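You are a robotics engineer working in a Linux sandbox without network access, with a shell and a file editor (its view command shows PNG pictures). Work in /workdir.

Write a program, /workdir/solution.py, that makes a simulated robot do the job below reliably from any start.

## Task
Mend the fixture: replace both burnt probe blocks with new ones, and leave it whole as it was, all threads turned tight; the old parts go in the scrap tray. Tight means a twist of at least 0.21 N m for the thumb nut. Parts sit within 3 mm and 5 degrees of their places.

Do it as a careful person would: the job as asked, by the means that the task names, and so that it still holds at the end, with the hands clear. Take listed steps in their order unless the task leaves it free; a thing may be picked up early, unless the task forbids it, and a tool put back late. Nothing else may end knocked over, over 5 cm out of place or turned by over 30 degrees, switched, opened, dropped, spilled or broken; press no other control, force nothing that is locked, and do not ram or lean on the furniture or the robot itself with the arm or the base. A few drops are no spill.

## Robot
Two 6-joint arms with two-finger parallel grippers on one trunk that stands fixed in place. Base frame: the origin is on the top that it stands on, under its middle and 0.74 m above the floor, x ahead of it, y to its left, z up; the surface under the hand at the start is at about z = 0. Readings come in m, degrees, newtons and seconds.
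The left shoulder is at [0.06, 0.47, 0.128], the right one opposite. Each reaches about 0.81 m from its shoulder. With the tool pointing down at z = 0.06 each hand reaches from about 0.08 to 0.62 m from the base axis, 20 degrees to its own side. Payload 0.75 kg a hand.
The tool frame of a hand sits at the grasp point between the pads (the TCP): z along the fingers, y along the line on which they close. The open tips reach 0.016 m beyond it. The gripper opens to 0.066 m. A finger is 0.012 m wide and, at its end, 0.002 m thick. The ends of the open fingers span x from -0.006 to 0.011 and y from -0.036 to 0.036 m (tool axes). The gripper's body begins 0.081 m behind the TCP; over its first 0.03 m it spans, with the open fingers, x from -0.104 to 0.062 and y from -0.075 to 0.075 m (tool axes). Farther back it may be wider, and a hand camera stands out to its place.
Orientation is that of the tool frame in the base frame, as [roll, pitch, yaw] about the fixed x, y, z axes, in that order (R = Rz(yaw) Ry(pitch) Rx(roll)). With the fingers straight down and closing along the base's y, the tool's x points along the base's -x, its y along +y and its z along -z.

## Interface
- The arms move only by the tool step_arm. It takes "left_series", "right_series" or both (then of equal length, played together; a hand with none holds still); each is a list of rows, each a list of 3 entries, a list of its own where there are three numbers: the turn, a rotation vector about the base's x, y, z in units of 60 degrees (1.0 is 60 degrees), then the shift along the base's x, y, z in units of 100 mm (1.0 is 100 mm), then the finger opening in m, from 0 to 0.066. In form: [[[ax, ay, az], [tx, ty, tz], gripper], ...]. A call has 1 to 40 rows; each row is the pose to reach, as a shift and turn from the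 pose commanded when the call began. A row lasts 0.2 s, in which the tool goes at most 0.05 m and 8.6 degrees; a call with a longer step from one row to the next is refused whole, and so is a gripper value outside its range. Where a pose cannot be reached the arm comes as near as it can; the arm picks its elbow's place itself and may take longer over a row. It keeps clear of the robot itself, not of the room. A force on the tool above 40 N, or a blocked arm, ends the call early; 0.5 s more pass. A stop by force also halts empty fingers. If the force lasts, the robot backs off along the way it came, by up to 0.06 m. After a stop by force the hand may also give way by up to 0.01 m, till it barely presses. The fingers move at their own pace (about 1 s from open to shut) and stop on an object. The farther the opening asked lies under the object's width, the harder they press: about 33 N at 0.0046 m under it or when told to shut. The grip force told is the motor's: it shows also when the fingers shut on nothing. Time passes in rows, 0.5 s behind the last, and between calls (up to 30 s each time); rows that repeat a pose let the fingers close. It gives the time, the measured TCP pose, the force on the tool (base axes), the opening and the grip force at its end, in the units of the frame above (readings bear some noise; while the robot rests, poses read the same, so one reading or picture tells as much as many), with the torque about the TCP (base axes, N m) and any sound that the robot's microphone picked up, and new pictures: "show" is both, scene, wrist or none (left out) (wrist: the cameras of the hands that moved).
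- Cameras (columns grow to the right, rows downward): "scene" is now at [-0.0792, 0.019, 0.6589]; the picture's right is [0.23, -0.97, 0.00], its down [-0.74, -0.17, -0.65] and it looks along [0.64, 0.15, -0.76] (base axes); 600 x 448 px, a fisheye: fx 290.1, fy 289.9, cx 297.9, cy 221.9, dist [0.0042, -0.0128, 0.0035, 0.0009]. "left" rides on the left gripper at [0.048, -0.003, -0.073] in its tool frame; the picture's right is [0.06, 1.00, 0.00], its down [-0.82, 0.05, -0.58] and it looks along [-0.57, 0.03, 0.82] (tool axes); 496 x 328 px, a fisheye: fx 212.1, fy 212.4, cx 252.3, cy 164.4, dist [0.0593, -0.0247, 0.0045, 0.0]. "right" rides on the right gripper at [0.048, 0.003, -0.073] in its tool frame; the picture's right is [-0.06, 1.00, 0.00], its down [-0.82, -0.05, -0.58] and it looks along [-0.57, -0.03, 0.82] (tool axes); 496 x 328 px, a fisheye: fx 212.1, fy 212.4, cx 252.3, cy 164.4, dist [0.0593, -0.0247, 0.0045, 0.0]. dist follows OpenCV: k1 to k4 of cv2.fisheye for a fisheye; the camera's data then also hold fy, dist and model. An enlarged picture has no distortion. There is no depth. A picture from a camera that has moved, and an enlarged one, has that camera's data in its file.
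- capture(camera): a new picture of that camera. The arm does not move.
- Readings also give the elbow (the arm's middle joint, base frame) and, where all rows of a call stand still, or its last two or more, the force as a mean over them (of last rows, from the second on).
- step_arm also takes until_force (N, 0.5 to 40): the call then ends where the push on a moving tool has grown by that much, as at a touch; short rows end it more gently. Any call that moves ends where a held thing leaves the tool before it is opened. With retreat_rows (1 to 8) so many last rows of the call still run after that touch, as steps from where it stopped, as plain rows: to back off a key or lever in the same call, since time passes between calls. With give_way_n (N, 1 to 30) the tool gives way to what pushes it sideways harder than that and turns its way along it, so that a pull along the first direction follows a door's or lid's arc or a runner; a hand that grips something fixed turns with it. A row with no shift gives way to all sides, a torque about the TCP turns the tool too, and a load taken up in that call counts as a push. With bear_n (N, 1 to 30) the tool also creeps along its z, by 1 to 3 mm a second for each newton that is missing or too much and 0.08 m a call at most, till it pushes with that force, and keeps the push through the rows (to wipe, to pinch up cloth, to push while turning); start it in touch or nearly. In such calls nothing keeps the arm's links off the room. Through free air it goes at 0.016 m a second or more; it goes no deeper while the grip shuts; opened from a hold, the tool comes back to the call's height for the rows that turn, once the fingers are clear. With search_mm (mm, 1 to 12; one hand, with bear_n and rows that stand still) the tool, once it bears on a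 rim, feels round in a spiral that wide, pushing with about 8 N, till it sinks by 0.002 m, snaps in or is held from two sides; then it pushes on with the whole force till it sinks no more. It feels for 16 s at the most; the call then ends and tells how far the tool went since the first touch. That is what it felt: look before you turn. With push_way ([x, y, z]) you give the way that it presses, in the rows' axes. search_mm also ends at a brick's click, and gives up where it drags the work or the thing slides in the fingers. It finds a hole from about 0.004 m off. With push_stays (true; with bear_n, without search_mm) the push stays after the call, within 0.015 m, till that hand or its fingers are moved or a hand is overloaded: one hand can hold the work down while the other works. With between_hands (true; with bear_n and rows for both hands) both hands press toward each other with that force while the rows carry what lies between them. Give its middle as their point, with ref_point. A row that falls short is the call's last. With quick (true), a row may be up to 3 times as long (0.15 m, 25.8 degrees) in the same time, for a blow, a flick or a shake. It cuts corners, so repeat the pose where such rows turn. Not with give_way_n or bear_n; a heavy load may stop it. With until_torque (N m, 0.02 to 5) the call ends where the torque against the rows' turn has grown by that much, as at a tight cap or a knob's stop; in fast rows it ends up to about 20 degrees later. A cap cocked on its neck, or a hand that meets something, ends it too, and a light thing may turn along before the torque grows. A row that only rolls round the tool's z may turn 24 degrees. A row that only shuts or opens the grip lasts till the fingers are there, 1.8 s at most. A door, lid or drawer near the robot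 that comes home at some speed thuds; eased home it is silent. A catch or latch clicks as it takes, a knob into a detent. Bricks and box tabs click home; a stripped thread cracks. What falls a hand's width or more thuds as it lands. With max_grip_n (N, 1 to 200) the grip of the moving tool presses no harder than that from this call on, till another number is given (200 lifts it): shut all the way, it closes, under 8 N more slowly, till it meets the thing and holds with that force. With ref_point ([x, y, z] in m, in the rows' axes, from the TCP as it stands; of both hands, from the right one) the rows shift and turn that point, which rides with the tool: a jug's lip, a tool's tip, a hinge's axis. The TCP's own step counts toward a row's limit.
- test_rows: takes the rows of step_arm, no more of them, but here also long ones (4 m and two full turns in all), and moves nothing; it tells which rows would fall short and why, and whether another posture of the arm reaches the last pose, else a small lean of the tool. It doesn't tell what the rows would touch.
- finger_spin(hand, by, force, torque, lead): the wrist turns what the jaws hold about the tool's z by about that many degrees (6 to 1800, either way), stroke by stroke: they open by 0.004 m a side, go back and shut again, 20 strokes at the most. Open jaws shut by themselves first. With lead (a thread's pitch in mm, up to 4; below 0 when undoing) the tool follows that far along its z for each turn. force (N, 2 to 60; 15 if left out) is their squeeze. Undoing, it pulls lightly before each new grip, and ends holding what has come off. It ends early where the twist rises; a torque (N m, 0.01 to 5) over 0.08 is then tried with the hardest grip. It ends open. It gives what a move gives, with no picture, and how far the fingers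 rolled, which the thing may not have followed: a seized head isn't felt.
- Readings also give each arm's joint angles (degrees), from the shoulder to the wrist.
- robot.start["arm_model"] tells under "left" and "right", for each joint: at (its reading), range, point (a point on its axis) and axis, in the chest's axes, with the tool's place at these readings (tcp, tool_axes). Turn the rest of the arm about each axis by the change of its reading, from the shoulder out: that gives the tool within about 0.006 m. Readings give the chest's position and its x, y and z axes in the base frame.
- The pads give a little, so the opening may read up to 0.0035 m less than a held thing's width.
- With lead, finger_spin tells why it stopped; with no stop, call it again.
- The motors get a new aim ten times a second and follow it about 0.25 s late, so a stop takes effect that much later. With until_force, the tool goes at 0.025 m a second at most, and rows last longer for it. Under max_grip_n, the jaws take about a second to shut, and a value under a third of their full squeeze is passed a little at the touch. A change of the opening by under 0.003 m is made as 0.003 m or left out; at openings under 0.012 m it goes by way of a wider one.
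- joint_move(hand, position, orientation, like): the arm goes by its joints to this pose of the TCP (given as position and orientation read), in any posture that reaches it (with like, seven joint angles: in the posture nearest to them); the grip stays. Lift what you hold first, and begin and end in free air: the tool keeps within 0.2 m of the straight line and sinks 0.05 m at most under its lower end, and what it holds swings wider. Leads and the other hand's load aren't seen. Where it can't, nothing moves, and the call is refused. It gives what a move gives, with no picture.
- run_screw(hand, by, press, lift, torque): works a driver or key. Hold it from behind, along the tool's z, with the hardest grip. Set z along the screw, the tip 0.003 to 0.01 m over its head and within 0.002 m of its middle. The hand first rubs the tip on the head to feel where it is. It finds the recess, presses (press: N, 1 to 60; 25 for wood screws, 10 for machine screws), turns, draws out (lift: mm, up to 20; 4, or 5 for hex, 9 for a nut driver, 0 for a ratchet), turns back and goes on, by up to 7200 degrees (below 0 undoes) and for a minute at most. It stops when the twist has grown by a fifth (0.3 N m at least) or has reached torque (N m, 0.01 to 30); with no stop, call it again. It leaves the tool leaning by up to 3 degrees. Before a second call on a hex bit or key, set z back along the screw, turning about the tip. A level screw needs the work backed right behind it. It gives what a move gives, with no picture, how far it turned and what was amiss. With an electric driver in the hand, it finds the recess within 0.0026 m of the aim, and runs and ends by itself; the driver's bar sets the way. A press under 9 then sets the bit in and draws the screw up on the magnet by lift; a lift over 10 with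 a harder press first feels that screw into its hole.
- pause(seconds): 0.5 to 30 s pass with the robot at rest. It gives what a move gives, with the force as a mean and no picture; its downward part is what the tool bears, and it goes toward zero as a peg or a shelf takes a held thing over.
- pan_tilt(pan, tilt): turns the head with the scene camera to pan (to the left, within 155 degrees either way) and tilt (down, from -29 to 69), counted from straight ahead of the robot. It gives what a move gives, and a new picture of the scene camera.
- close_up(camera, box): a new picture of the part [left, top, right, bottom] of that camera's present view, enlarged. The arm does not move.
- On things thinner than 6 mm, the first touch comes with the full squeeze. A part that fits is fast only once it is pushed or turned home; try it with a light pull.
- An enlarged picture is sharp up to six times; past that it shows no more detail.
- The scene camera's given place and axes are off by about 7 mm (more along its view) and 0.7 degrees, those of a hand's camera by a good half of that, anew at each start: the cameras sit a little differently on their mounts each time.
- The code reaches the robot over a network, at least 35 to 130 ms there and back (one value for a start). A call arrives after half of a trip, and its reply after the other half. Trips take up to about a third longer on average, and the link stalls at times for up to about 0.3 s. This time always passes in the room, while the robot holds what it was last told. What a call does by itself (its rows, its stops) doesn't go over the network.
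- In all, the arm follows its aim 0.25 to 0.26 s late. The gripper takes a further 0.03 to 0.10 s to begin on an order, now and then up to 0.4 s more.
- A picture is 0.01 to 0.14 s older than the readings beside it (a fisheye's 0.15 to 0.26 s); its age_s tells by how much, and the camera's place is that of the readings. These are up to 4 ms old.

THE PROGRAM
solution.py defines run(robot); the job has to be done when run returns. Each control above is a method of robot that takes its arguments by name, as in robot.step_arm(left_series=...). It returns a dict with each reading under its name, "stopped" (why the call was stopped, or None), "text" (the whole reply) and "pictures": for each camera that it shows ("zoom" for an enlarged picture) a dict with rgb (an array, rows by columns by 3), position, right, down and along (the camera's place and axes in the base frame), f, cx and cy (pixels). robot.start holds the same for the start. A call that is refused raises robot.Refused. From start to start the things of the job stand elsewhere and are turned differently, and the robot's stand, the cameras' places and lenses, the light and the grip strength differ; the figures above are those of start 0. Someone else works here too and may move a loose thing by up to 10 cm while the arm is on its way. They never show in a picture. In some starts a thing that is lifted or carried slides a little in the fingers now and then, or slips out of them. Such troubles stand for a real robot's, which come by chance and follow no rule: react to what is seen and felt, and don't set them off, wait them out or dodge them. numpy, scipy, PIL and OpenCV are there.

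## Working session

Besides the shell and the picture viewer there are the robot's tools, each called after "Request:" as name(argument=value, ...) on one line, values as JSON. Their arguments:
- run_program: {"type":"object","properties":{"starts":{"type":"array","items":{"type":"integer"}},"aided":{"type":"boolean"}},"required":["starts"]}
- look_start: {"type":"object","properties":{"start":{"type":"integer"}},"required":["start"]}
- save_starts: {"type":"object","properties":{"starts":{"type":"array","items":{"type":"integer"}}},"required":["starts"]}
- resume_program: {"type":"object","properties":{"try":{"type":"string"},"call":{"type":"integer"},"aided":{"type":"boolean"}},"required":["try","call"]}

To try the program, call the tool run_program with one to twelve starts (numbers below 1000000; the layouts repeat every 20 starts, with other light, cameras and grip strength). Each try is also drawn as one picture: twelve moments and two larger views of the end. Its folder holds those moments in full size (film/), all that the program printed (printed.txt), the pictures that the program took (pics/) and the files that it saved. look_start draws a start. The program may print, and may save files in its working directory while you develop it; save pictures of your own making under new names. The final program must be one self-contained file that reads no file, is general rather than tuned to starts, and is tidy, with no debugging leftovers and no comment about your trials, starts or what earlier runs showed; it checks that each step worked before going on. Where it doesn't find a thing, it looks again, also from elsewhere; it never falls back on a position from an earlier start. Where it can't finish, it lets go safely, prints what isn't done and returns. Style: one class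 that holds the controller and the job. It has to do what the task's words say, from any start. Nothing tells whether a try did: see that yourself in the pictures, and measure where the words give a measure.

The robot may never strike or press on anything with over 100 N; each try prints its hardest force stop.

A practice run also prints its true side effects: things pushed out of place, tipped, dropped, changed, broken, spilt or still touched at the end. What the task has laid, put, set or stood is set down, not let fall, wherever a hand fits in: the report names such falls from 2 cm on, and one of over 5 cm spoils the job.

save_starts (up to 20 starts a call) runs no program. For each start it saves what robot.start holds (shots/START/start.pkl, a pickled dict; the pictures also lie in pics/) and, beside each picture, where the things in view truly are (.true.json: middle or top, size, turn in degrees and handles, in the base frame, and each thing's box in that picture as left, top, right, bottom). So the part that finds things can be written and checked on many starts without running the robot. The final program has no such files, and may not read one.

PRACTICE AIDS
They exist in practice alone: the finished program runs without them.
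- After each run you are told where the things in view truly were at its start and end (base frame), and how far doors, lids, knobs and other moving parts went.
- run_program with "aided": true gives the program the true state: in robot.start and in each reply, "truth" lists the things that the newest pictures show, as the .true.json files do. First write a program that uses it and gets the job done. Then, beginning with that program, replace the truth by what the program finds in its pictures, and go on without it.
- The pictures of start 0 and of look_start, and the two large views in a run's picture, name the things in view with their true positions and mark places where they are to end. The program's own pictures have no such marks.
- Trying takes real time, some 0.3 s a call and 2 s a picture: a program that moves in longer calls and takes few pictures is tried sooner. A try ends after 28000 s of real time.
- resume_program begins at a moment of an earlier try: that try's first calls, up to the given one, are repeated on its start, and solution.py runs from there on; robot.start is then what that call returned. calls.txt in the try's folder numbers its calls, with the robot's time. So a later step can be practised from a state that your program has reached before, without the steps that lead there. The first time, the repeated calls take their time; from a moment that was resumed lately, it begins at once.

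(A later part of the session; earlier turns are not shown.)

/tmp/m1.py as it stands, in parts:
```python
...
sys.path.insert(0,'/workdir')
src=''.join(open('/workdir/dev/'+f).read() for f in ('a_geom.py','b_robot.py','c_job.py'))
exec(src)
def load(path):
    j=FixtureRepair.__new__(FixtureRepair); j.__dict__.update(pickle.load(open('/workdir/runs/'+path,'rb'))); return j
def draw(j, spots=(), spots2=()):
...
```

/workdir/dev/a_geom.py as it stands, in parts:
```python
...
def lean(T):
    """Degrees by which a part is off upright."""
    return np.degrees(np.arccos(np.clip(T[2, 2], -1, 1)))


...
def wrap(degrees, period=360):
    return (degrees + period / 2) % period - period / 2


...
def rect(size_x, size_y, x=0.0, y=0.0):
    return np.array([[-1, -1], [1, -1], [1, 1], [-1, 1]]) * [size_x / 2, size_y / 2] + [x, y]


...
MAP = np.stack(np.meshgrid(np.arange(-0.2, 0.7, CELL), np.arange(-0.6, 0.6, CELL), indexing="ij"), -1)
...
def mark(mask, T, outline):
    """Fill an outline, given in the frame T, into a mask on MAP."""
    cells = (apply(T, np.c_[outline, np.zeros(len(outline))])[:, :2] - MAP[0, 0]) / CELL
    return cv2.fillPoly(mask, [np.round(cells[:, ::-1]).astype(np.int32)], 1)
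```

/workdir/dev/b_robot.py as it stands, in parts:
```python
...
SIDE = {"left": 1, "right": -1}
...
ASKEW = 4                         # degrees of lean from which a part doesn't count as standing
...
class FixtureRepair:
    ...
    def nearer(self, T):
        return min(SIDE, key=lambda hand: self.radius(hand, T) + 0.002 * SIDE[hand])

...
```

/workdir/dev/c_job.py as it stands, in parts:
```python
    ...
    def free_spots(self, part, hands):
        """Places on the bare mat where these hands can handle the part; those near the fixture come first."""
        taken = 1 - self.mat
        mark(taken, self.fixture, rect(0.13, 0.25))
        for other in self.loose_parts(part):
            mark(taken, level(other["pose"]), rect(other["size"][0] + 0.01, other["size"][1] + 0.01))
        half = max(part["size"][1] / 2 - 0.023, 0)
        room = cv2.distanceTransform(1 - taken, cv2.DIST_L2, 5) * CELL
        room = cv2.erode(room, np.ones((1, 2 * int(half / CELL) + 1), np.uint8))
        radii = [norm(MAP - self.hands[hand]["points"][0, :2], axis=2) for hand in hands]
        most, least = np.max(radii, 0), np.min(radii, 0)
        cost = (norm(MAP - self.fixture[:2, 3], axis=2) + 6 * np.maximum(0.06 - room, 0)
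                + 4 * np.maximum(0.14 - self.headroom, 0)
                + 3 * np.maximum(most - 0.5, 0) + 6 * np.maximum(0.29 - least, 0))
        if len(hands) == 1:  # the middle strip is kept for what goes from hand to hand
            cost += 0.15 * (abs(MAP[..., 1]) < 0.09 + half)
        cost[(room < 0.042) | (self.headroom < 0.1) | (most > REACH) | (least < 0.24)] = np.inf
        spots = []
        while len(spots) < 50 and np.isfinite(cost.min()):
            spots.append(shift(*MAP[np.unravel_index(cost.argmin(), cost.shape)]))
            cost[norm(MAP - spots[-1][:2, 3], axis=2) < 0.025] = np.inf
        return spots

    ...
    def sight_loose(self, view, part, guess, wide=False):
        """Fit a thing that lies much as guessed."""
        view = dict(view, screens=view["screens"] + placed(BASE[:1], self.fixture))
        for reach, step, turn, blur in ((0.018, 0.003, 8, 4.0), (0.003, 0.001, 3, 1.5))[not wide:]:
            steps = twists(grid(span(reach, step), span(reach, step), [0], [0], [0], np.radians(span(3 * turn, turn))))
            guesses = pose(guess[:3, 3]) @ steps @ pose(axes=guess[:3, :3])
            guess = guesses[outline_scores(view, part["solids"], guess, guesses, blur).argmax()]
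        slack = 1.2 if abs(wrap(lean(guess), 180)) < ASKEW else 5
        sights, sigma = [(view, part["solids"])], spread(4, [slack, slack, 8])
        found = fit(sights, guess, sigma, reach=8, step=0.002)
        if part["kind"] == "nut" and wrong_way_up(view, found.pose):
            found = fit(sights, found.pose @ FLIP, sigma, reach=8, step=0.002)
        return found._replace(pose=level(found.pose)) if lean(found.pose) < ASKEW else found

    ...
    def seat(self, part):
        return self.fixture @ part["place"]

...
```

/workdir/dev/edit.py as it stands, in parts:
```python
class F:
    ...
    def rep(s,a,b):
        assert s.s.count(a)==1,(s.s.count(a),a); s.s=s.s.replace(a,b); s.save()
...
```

View /tmp/ends.png

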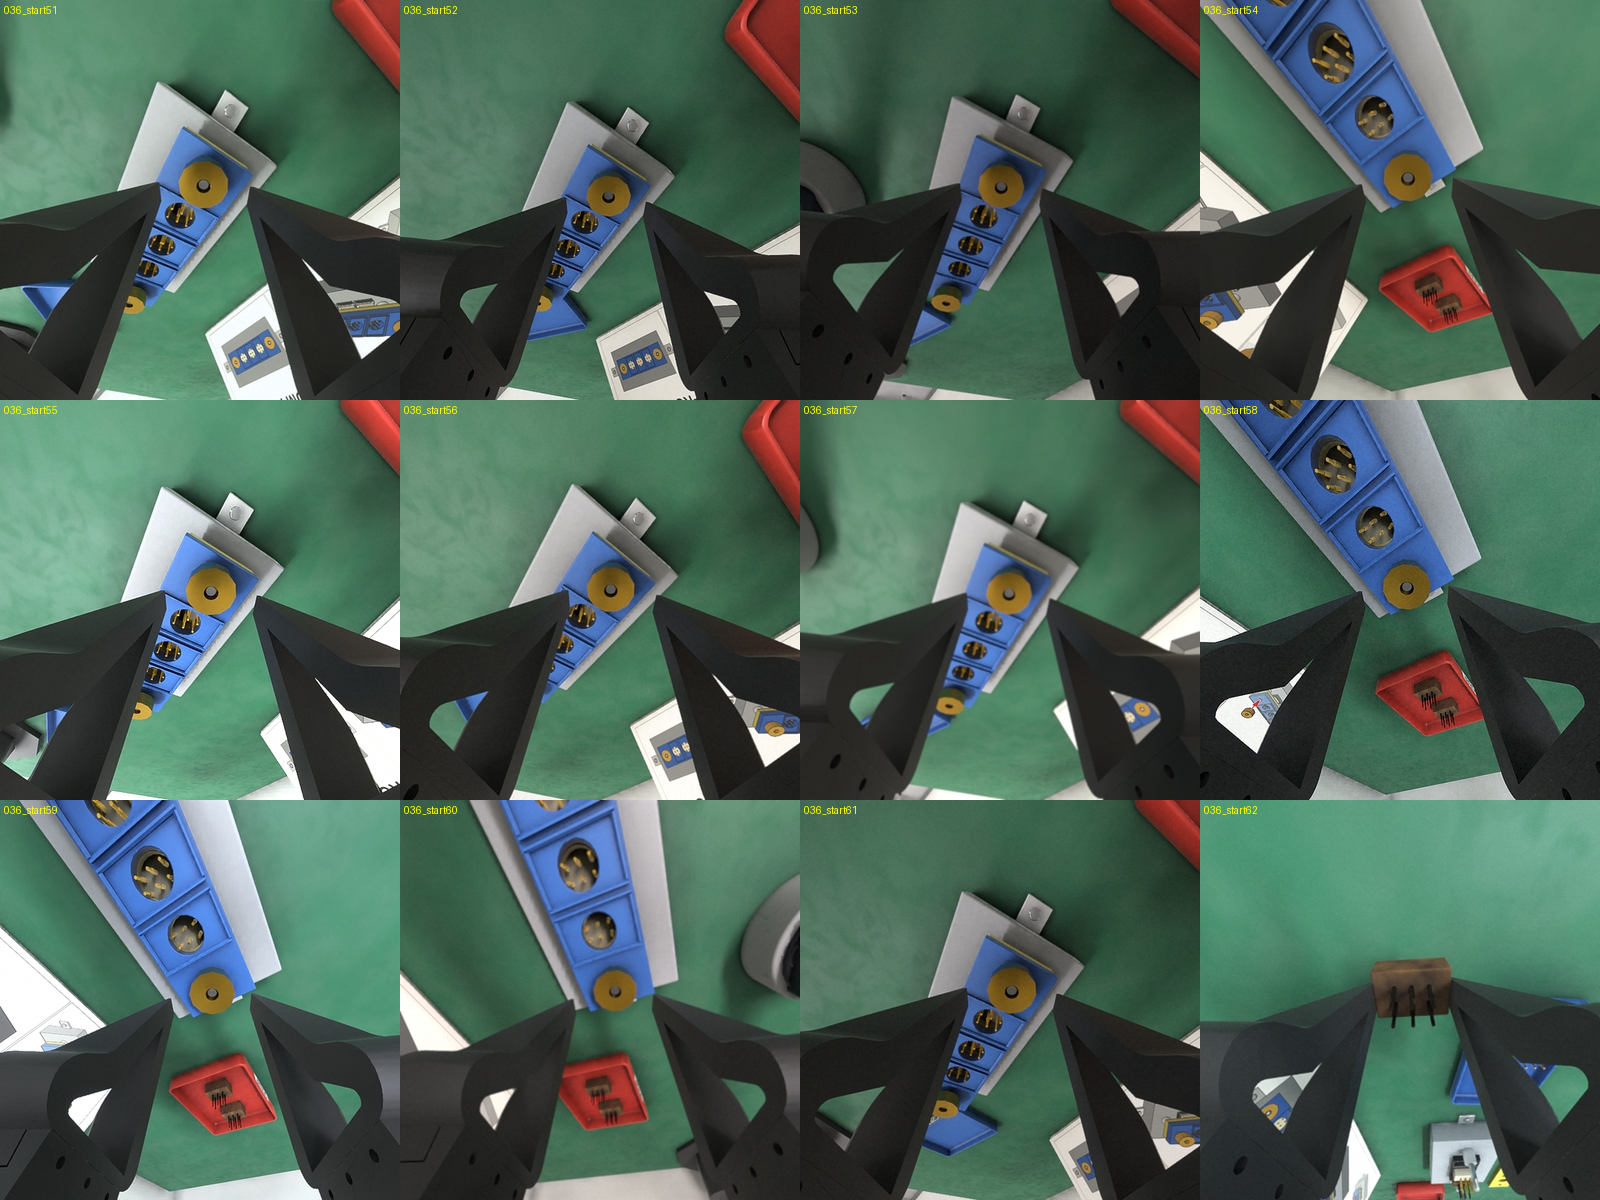

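View /tmp/a.png

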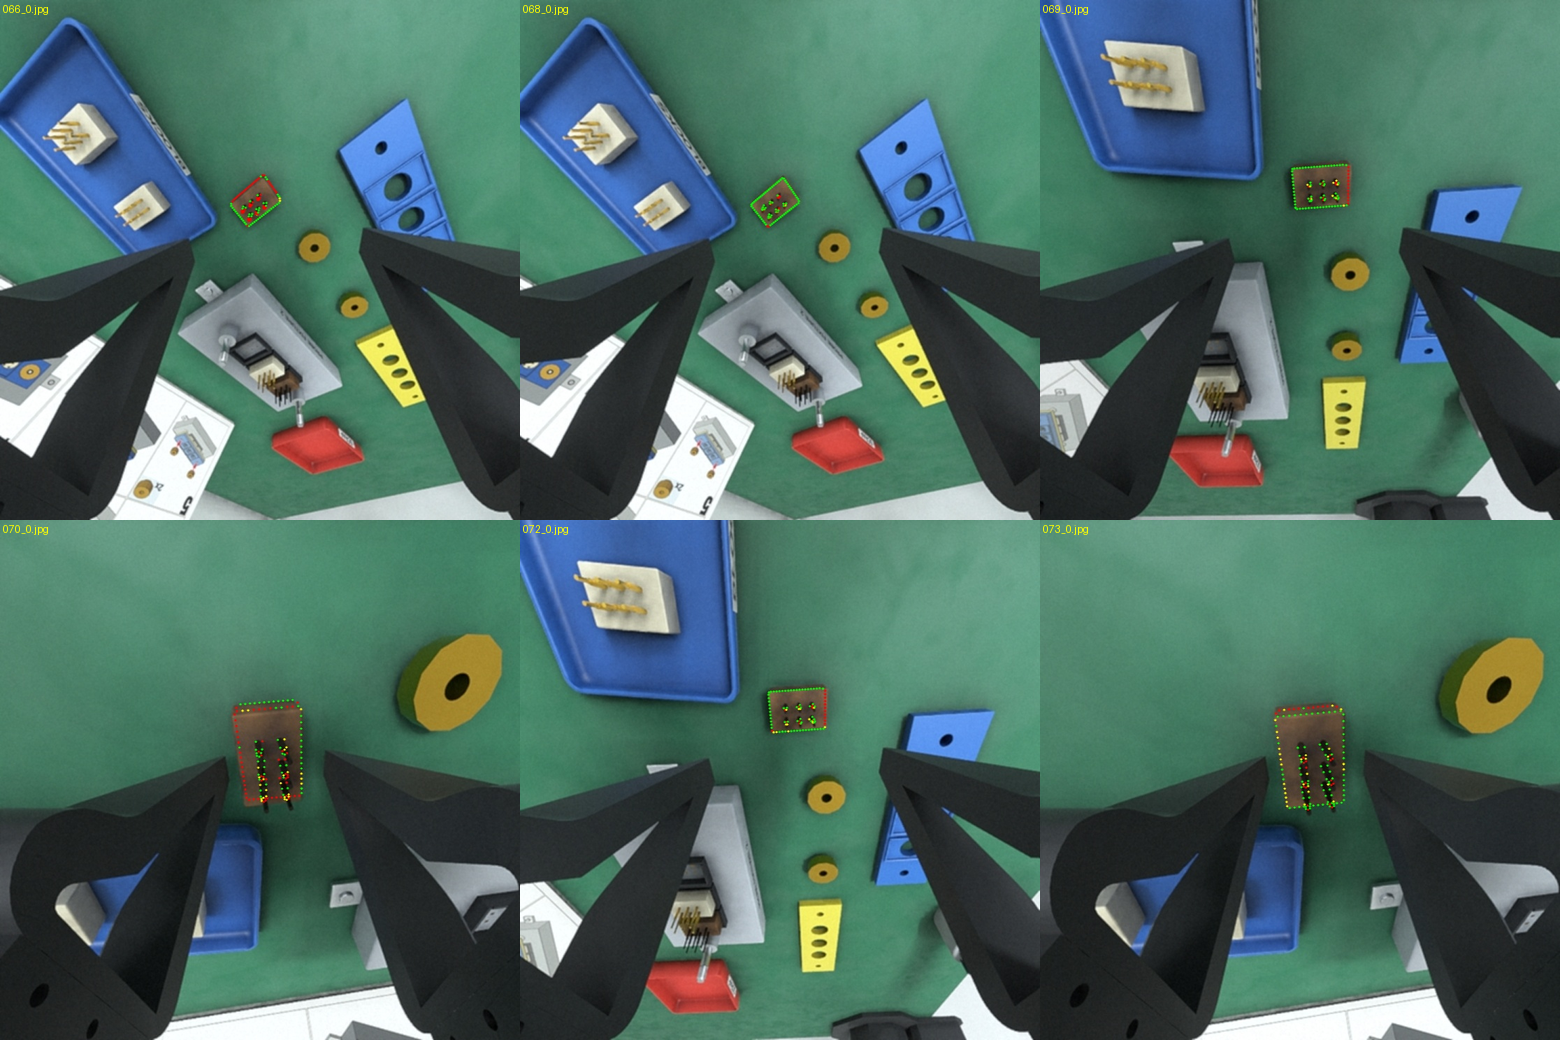

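```bash
cd /workdir; for s in 52 55 57 60; do echo "--- $s"; grep -n -B3 -A14 "^Trouble" runs/036_start$s/log.txt | grep -v "fit#.*sight_fixture\|settle" | cut -c1-170; done; grep -h "step_arm:\|pause:" runs/036_start*/log.txt | sed 's/^ *\[[0-9]*\] //' | sed 's/[-0-9.]\+/N/g' | cut -c1-150 | sort | uniq -c | sort -rn | head -20
```

```text
--- 52
253-   [414] choose_grasp [ 154.39 -142.51   22.06] pitch 0 heading 87 roll 0 need 0 (0.044, True)
255-   [420] fit#96 sight_loose share 0.00 d [-0.  0.  0.  0.  0.  0.] [ 151. -146.   -1.] lean 0 merit 0.00
256:Trouble: the nut isn't where it was.
257-== [426] t=992.2 free_hands [] -> 
260-   [428] fit#99 sight_seated share 0.00 d [0. 0. 0. 0. 0. 0.]
261-   [428] sight_seated nut False raised 8.0
262-   [428] fit#100 sight_loose share 0.00 d [ 0. -0.  0.  0.  0. -0.] [ 133. -164.   -1.] lean 0 merit 0.00
263-   [428] fit#101 sight_loose share 1.00 d [-0.67  1.16  0.45 -0.24 -0.09  0.88] [176. -94.  -0.] lean 0 merit 0.60
264-   [428] fit#102 sight_loose share 1.00 d [-0.59  0.9   0.17 -0.02 -0.02  0.77] [177. -92.  -3.] lean 2 merit 0.61
265-   [428] search_view nut True [176.8  -92.02  -2.68] lean 0 heading 146
266-== [428] t=993.5 look_for ['nut'] -> 
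267-   [435] fit#103 sight_loose share 1.00 d [ 0.25  1.17  0.64 -0.04 -0.   -0.41] [176. -94.  -2.] lean 0 merit 0.62
268-   [435] search_view nut True [175.98 -93.89  -2.04] lean 0 heading 149
269-   [435] choose_grasp [175.98 -93.89  20.96] pitch 0 heading 59 roll 0 need 0 (0.044, True)
--- 55
34-   [56] roll_back raised 5.7 off [ 1.72  1.05 -0.28] lean 179.9
35-   [58] roll_back raised 6.9 off [1.62 0.82 0.16] lean 179.8
36-   [62] STOPPED step_arm stopped in row 6 (right hand): the held thing left the tool; the commanded pose is now the
37:Trouble: the nut left the fingers.
38-== [66] t=146.0 free_hands [] -> 
41-   [72] fit#22 sight_seated share 0.17 d [-0.02  0.01 -0.05 -0.06 -0.    0.01]
42-   [72] sight_seated nut False raised 8.0
43-   [72] fit#23 sight_loose share 0.46 d [1.13 0.34 0.94 0.02 0.01 1.2 ] [ 267. -103.   61.] lean 0 merit 0.27
44-   [72] fit#24 sight_loose share 0.50 d [ 0.04  0.1   0.01 -0.04 -0.   -0.92] [ 267. -103.   82.] lean 180 merit 0.22
45-   [72] fit#25 sight_loose share 0.96 d [ 0.45  0.83  1.12  1.54  0.63 -0.57] [ 274. -106.   72.] lean 57 merit 0.56
46-   [72] search_view nut True [ 273.71 -105.6    71.78] lean 57 heading -11
47-== [72] t=155.5 look_for ['nut'] -> 
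48-   [77] fit#26 sight_loose share 0.95 d [-0.38  0.29  0.41  1.   -0.52 -1.52] [ 273. -108.   72.] lean 58 merit 0.56
49-   [77] search_view nut True [ 273.19 -108.31   72.  ] lean 58 heading -11
50-   [77] choose_grasp [ 260.61 -116.21   86.33] pitch -50 heading 12 roll 20 need 5 (0.044, False)
52-   [83] fit#27 sight_loose share 0.12 d [ 0.07  1.18 -0.16 -0.66 -0.15  1.6 ] [ 277. -110.   73.] lean 57 merit 0.08
53-   [83] fit#28 sight_loose share 0.18 d [ 1.18  0.14  0.46  0.53 -0.46  0.07] [ 260. -115.   83.] lean 123 merit 0.13
54:Trouble: the nut isn't where it was.
55-== [89] t=187.8 free_hands [] -> 
58-   [91] fit#31 sight_seated share 0.17 d [ 0.07 -0.01  0.51  0.03  0.02  0.  ]
59-   [91] sight_seated nut False raised 8.0
60-   [91] fit#32 sight_loose share 1.00 d [ 0.5   0.05  0.84 -0.22 -1.08  1.83] [ 274. -106.   73.] lean 58 merit 0.60
61-   [91] search_view nut True [ 273.92 -105.9    72.73] lean 58 heading -5
62-== [91] t=191.2 look_for ['nut'] -> 
63-   [95] fit#33 sight_loose share 0.98 d [ 0.08  0.18  0.5  -0.18 -1.33  2.33] [ 274. -107.   73.] lean 59 merit 0.59
64-   [95] search_view nut True [ 273.61 -107.02   73.16] lean 59 heading -3
65-   [95] choose_grasp [ 261.36 -115.14   87.51] pitch -50 heading 18 roll 16 need 8 (0.044, False)
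67-   [100] fit#34 sight_loose share 0.97 d [ 2.7   1.75  3.59 -1.86 -4.12  4.32] [ 276. -107.   78.] lean 60 merit 0.60
--
256-   [383] fit#107 sight_held share 0.98 d [-0.07  0.06  0.25  0.07 -0.16  0.07]
257-   [383] sight_held tips in part [-0.15 -0.43  0.28] pitch 0.0 heading 90.2
258-   [384] STOPPED step_arm stopped in row 17 (right hand): the held thing left the tool; the commanded pose is now th
259:Trouble: the guide plate left the fingers.
260-== [389] t=888.3 free_hands [] -> 
263-   [394] fit#110 sight_loose share 0.95 d [ 0.   -0.    0.01 -0.13 -0.15 -0.  ] [277. -35.  49.] lean 0 merit 0.84
264-   [394] fit#111 sight_loose share 0.95 d [-0.02 -0.    0.03 -0.01  0.2  -0.  ] [277. -35.  49.] lean 1 merit 0.84
265-   [394] search_view guide plate True [276.76 -34.82  48.67] lean 0 heading 0
266-== [394] t=897.4 look_for ['guide plate'] -> 
267-   [398] fit#112 sight_loose share 0.96 d [-0.11  0.13 -0.87 -0.06  0.05  0.4 ] [277. -35.  48.] lean 0 merit 0.85
268-   [398] search_view guide plate True [276.65 -34.69  47.8 ] lean 0 heading 1
269-   [398] choose_grasp [276.6  -30.99  65.3 ] pitch 0 heading 91 roll 0 need 0 (0.066, True)
271-   [402] fit#113 sight_loose share 0.96 d [-0.06 -1.41  1.08 -0.15 -0.09 -0.68] [277. -37.  49.] lean 0 merit 0.82
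273-== [406] t=926.1 pick_up ['right', 'guide plate'] -> True
--- 57
223-   [351] fit#91 sight_loose share 0.97 d [-0.48  0.96 -0.1  -0.19  0.28  0.14] [ 316. -236.   -0.] lean 0 merit 0.84
225-   [355] STOPPED step_arm stopped in row 8 (right hand): the held thing left the tool; the commanded pose is now the
226:Trouble: the nest plate left the fingers.
227-== [360] t=867.7 free_hands [] -> 
228-   [365] fit#92 sight_loose share 0.83 d [-0.01  0.   -0.01  0.16  0.25  0.01] [ 313. -240.   -0.] lean 0 merit 0.76
229-   [365] fit#93 sight_loose share 0.83 d [-0.01 -0.   -0.03 -0.01  0.01  0.  ] [ 313. -240.   -0.] lean 0 merit 0.76
230-   [365] search_view nest plate True [ 313.29 -240.32   -0.31] lean 0 heading -180
231-== [365] t=875.6 look_for ['nest plate'] -> 
232-   [372] fit#94 sight_loose share 0.99 d [ 0.62 -0.4   0.07  0.27 -0.18 -0.06] [ 314. -240.   -0.] lean 0 merit 0.89
233-   [372] search_view nest plate True [ 313.67 -239.93   -0.24] lean 0 heading -180
234-   [372] choose_grasp [ 313.67 -236.23   17.26] pitch 0 heading 90 roll 0 need 0 (0.066, True)
236-   [378] fit#95 sight_loose share 0.99 d [ 0.48 -1.1  -0.11  0.15 -0.28  0.24] [ 313. -239.   -0.] lean 0 merit 0.86
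238-== [382] t=912.5 pick_up ['right', 'nest plate'] -> True
239-   [385] fit#96 sight_held share 0.88 d [-0.09 -0.1   0.15 -0.08 -0.02  0.18]
240-   [385] sight_held tips in part [ 0.1  -0.68  0.98] pitch -0.1 heading -89.8
--- 60
74-   [131] choose_landing [ 292. -156.] lean 0 tool pitch -0 heading 90
75-   [133] STOPPED step_arm stopped in row 6 (right hand): the held thing left the tool; the commanded pose is now the
76-   [133] step_arm: heard: thud
77:Trouble: the nest plate left the fingers.
78-== [136] t=327.1 free_hands [] -> 
81-   [144] fit#32 sight_seated share 0.00 d [ 0.  0.  0.  0.  0. -0.]
82-   [144] sight_seated nest plate False raised 0.0
83-   [144] fit#33 sight_loose share 0.99 d [ 0.02  0.01 -0.03  0.09  0.16 -0.01] [ 290. -159.   -1.] lean 0 merit 0.88
84-   [144] fit#34 sight_loose share 0.99 d [-0.02 -0.01  0.06 -0.04 -0.01 -0.04] [ 290. -159.   -2.] lean 1 merit 0.89
85-   [144] search_view nest plate True [ 289.93 -158.52   -1.64] lean 0 heading 0
86-== [144] t=339.1 look_for ['nest plate'] -> 
87-   [152] fit#35 sight_loose share 0.99 d [-0.61  0.19 -0.69 -0.29  0.21 -0.31] [ 289. -160.   -2.] lean 0 merit 0.89
88-   [152] search_view nest plate True [ 289.32 -160.33   -2.33] lean 0 heading -0
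89-   [152] choose_grasp [ 289.33 -156.63   15.17] pitch 0 heading 90 roll 0 need 0 (0.066, True)
91-   [158] fit#36 sight_loose share 0.97 d [-0.6  -2.57  2.55 -0.25  0.27 -0.09] [ 291. -160.    0.] lean 0 merit 0.85
      1 step_arm: heard: thud
```

```bash
cd /workdir; cat > /tmp/tq.py <<'EOF'
import sys,glob,pickle,numpy as np
for d in sorted(glob.glob(f'/workdir/runs/{sys.argv[1]}_start*')):
    L=pickle.load(open(d+'/log.pkl','rb'))
    out=[];k=0
    fmax=0
    for i,(c,a,r) in enumerate(L):
        for h in ('left','right'):
            if h+'_wrist_force' in r and (h+'_series' in a):
                f=np.linalg.norm(r[h+'_wrist_force'])
                if f>fmax: fmax,fi=f,i+1
        if c=='pause' and (i+1==len(L) or L[i+1][0]!='pause'):
            j=i
            while L[j][0]=='pause': j-=1
            h='left' if 'left_series' in L[j][1] else 'right'
            out.append(f"[{i+1}]{h[0]} "+' '.join(f"{L[m][2][h+'_wrist_torque'][2]:.2f}" for m in range(j,i+1)))
    print(d[-7:],f'Fmax {fmax:.0f}@{fi}',' | '.join(out))
EOF
python3 /tmp/tq.py 036
```

```text
start51 Fmax 18@517 [453]r 0.43 0.40 0.33 0.31 | [457]r 0.50 0.45 0.38 0.38 | [539]l 0.42 0.34 0.28 0.30 | [543]l 0.47 0.39 0.36 0.35
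start52 Fmax 18@487 [507]r 0.42 0.39 0.34 0.33 | [511]r 0.57 0.49 0.43 0.41 | [596]l 0.37 0.37 0.32 0.30 | [600]l 0.49 0.42 0.37 0.34
start53 Fmax 19@540 [466]r 0.35 0.33 | [470]r 0.45 0.42 0.34 0.30 | [474]r 0.50 0.44 0.37 0.33 | [557]l 0.35 0.33 | [568]l 0.41 0.33 0.34 0.29 | [572]l 0.43 0.42 0.37 0.34
start54 Fmax 17@573 [501]r 0.35 0.29 | [505]r 0.44 0.34 0.32 0.27 | [509]r 0.50 0.45 0.35 0.41 | [597]r 0.35 0.37 0.33 0.30 | [610]r 0.47 0.39 0.39 0.32
start55 Fmax 17@601 [538]r 0.49 0.42 0.35 0.33 | [623]l 0.45 0.39 0.33 0.31 | [627]l 0.52 0.46 0.42 0.38
start56 Fmax 16@439 [467]r 0.40 0.37 0.30 0.28 | [471]r 0.42 0.39 0.36 0.38 | [562]l 0.36 0.30 | [566]l 0.43 0.37 0.34 0.32 | [570]l 0.53 0.42 0.37 0.33
start57 Fmax 16@463 [480]r 0.36 0.34 0.29 | [484]r 0.47 0.39 0.35 0.30 | [488]r 0.53 0.48 0.46 0.37 | [572]l 0.45 0.42 0.34 0.32
start58 Fmax 16@549 [484]r 0.40 0.32 0.29 | [488]r 0.43 0.39 0.35 0.34 | [492]r 0.49 0.39 0.39 0.34 | [576]r 0.42 0.41 0.38 0.33
start59 Fmax 14@467 [487]r 0.39 0.37 0.30 0.34 | [490]r 0.39 0.32 0.31 | [501]r 0.46 0.45 0.40 0.31 | [590]r 0.37 0.33 0.26 | [594]r 0.39 0.42 0.37 0.30 | [598]r 0.51 0.41 0.39 0.36
start60 Fmax 19@484 [502]r 0.40 0.35 0.32 0.32 | [506]r 0.46 0.42 0.42 0.38 | [590]r 0.37 0.37 0.30 0.27 | [594]r 0.44 0.42 0.35 0.33
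start61 Fmax 19@432 [453]r 0.37 0.36 0.30 0.26 | [457]r 0.46 0.43 0.37 0.34 | [548]l 0.42 0.32 0.35 0.33 | [552]l 0.52 0.44 0.40 0.36
start62 Fmax 15@117 
```

```bash
cd /workdir/dev; python3 - <<'EOF'
from edit import F
f=F('c_job.py')
f.rep('''            cost += 0.15 * (abs(MAP[..., 1]) < 0.09 + half)
''','''            cost += 5 * np.maximum(0.1 + half - SIDE[hands[0]] * MAP[..., 1], 0)
''')
f.rep('''        slack = 1.2 if abs(wrap(lean(guess), 180)) < ASKEW else 5
''','''        askew = ASKEW if "plate" in part["kind"] else 2 * ASKEW  # the lean of small things is hard to tell
        slack = 1.2 if abs(wrap(lean(guess), 180)) < askew else 5
''')
f.rep('''if lean(found.pose) < ASKEW else found''','''if lean(found.pose) < askew else found''')
EOF
cat edit.py; cat > /tmp/m2.py <<'EOF'
exec(open('/tmp/m1.py').read().split("if __name__")[0])
import glob,os,re
def first_ck(d):
    for l in open(d+'/log.txt'):
        if l.startswith('==') and 'get_ready' in l: return re.search(r'\[(\d+)\]',l).group(1)
def sim(j):
    nuts=[p for p in j.parts if p['kind']=='nut']; plates=[p for p in j.parts if 'plate' in p['kind']]
    out=[]
    for p in nuts+plates:
        h=j.nearer(j.seat(p)); S=j.free_spots(p,[h])
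        if not S: out.append('NONE'); continue
        p.update(pose=S[0],seen=True,fitted=False)
        j.mat[mark(np.zeros_like(j.mat),S[0],rect(*p['size'][:2]))>0]=0
        out.append(f"{h[0]}({S[0][0,3]:.2f},{S[0][1,3]:.2f})#{len(S)}")
    b=[p for p in j.parts if p['kind']=='block'][0]
    S=j.free_spots(b,SIDE); SP=j.free_spots(plates[1],SIDE)
    return out,S,SP
if __name__=='__main__':
  ims=[];seen=set()
  for d in sorted(glob.glob('/workdir/runs/03[016]_start*'))[::-1]:
    lay=int(d.split('start')[-1])%20
    if lay in seen: continue
    j=load(d.split('runs/')[1]+'/ck/'+first_ck(d)+'.pkl')
    if not hasattr(j,'headroom'): continue
    seen.add(lay)
    out,S,SP=sim(j)
    print(lay,np.round(j.fixture[:2,3],2),*out,'hand-over',len(S),len(SP))
    ims.append(cv2.resize(draw(j,S),None,fx=.66,fy=.66))
  while len(ims)%4: ims.append(ims[0]*0)
  cv2.imwrite('/tmp/m1.png',np.vstack([np.hstack(ims[i:i+4]) for i in range(0,len(ims),4)]))
EOF
python3 /tmp/m2.py
```

```text
class F:
    def __init__(s,p): s.p='/workdir/dev/'+p; s.s=open(s.p).read()
    def rep(s,a,b):
        assert s.s.count(a)==1,(s.s.count(a),a); s.s=s.s.replace(a,b); s.save()
    def between(s,a,b,new):
        assert s.s.count(a)==1,(s.s.count(a),a); i=s.s.index(a); j=s.s.index(b,i+1); s.s=s.s[:i]+new+s.s[j:]; s.save()
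    def save(s): open(s.p,'w').write(s.s)
2 [ 0.33 -0.11] r(0.20,-0.11)#50 r(0.20,-0.19)#50 r(0.12,-0.17)#35 r(0.41,-0.48)#18 hand-over 15 8
1 [ 0.28 -0.05] r(0.16,-0.13)#50 l(0.25,0.14)#50 r(0.08,-0.18)#50 r(0.47,-0.38)#50 hand-over 6 4
0 [ 0.16 -0.1 ] r(0.04,-0.18)#50 r(-0.04,-0.19)#50 r(0.29,-0.17)#34 r(0.39,-0.42)#25 hand-over 6 0
19 [ 0.26 -0.11] r(0.14,-0.14)#50 r(0.06,-0.18)#45 r(-0.02,-0.18)#16 r(0.39,-0.49)#10 hand-over 12 5
18 [ 0.33 -0.1 ] r(0.20,-0.11)#50 r(0.20,-0.19)#50 r(0.12,-0.17)#50 r(0.41,-0.34)#50 hand-over 14 8
17 [0.22 0.  ] r(0.10,-0.16)#50 l(0.18,0.19)#50 r(0.32,-0.24)#50 r(0.02,-0.18)#50 hand-over 0 0
16 [ 0.33 -0.  ] r(0.20,-0.10)#50 l(0.20,0.10)#50 r(0.12,-0.17)#50 r(0.47,-0.27)#50 hand-over 8 1
15 [ 0.28 -0.04] r(0.15,-0.12)#50 l(0.24,0.15)#50 r(0.07,-0.17)#50 r(0.40,-0.25)#50 hand-over 6 3
14 [ 0.32 -0.11] r(0.20,-0.11)#50 r(0.20,-0.19)#50 r(0.12,-0.17)#50 r(0.46,-0.44)#34 hand-over 16 8
13 [0.18 0.04] r(0.24,-0.14)#50 l(0.05,0.18)#50 l(-0.03,0.19)#34 l(0.29,0.13)#19 hand-over 2 0
12 [ 0.28 -0.06] r(0.15,-0.14)#50 l(0.24,0.12)#50 r(0.07,-0.18)#45 r(0.41,-0.45)#35 hand-over 7 5
11 [0.23 0.01] r(0.27,-0.18)#50 l(0.19,0.19)#50 l(0.10,0.18)#50 l(-0.02,0.19)#50 hand-over 0 0
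10 [0.11 0.05] r(0.13,-0.13)#50 l(-0.03,0.19)#50 l(0.33,0.36)#50 l(-0.10,0.17)#25 hand-over 2 2
9 [0.14 0.06] r(0.26,-0.10)#50 l(-0.02,0.19)#45 l(-0.10,0.18)#16 l(0.26,0.14)#10 hand-over 5 0
8 [ 0.21 -0.07] r(0.08,-0.18)#38 l(0.17,0.12)#50 r(-0.04,-0.20)#22 r(0.35,-0.50)#6 hand-over 1 1
7 [ 0.17 -0.05] r(0.05,-0.18)#50 l(0.14,0.15)#50 r(-0.03,-0.19)#49 r(0.30,-0.17)#29 hand-over 4 1
5 [ 0.17 -0.05] r(0.05,-0.18)#50 l(0.13,0.15)#50 r(-0.03,-0.19)#46 r(0.37,-0.47)#29 hand-over 5 4
3 [0.23 0.01] r(0.11,-0.15)#50 l(0.19,0.19)#50 l(0.10,0.18)#50 l(-0.03,0.19)#50 hand-over 0 0
6 [ 0.23 -0.09] r(0.11,-0.17)#50 r(0.03,-0.18)#50 r(0.48,-0.37)#39 r(-0.05,-0.17)#17 hand-over 2 0
```

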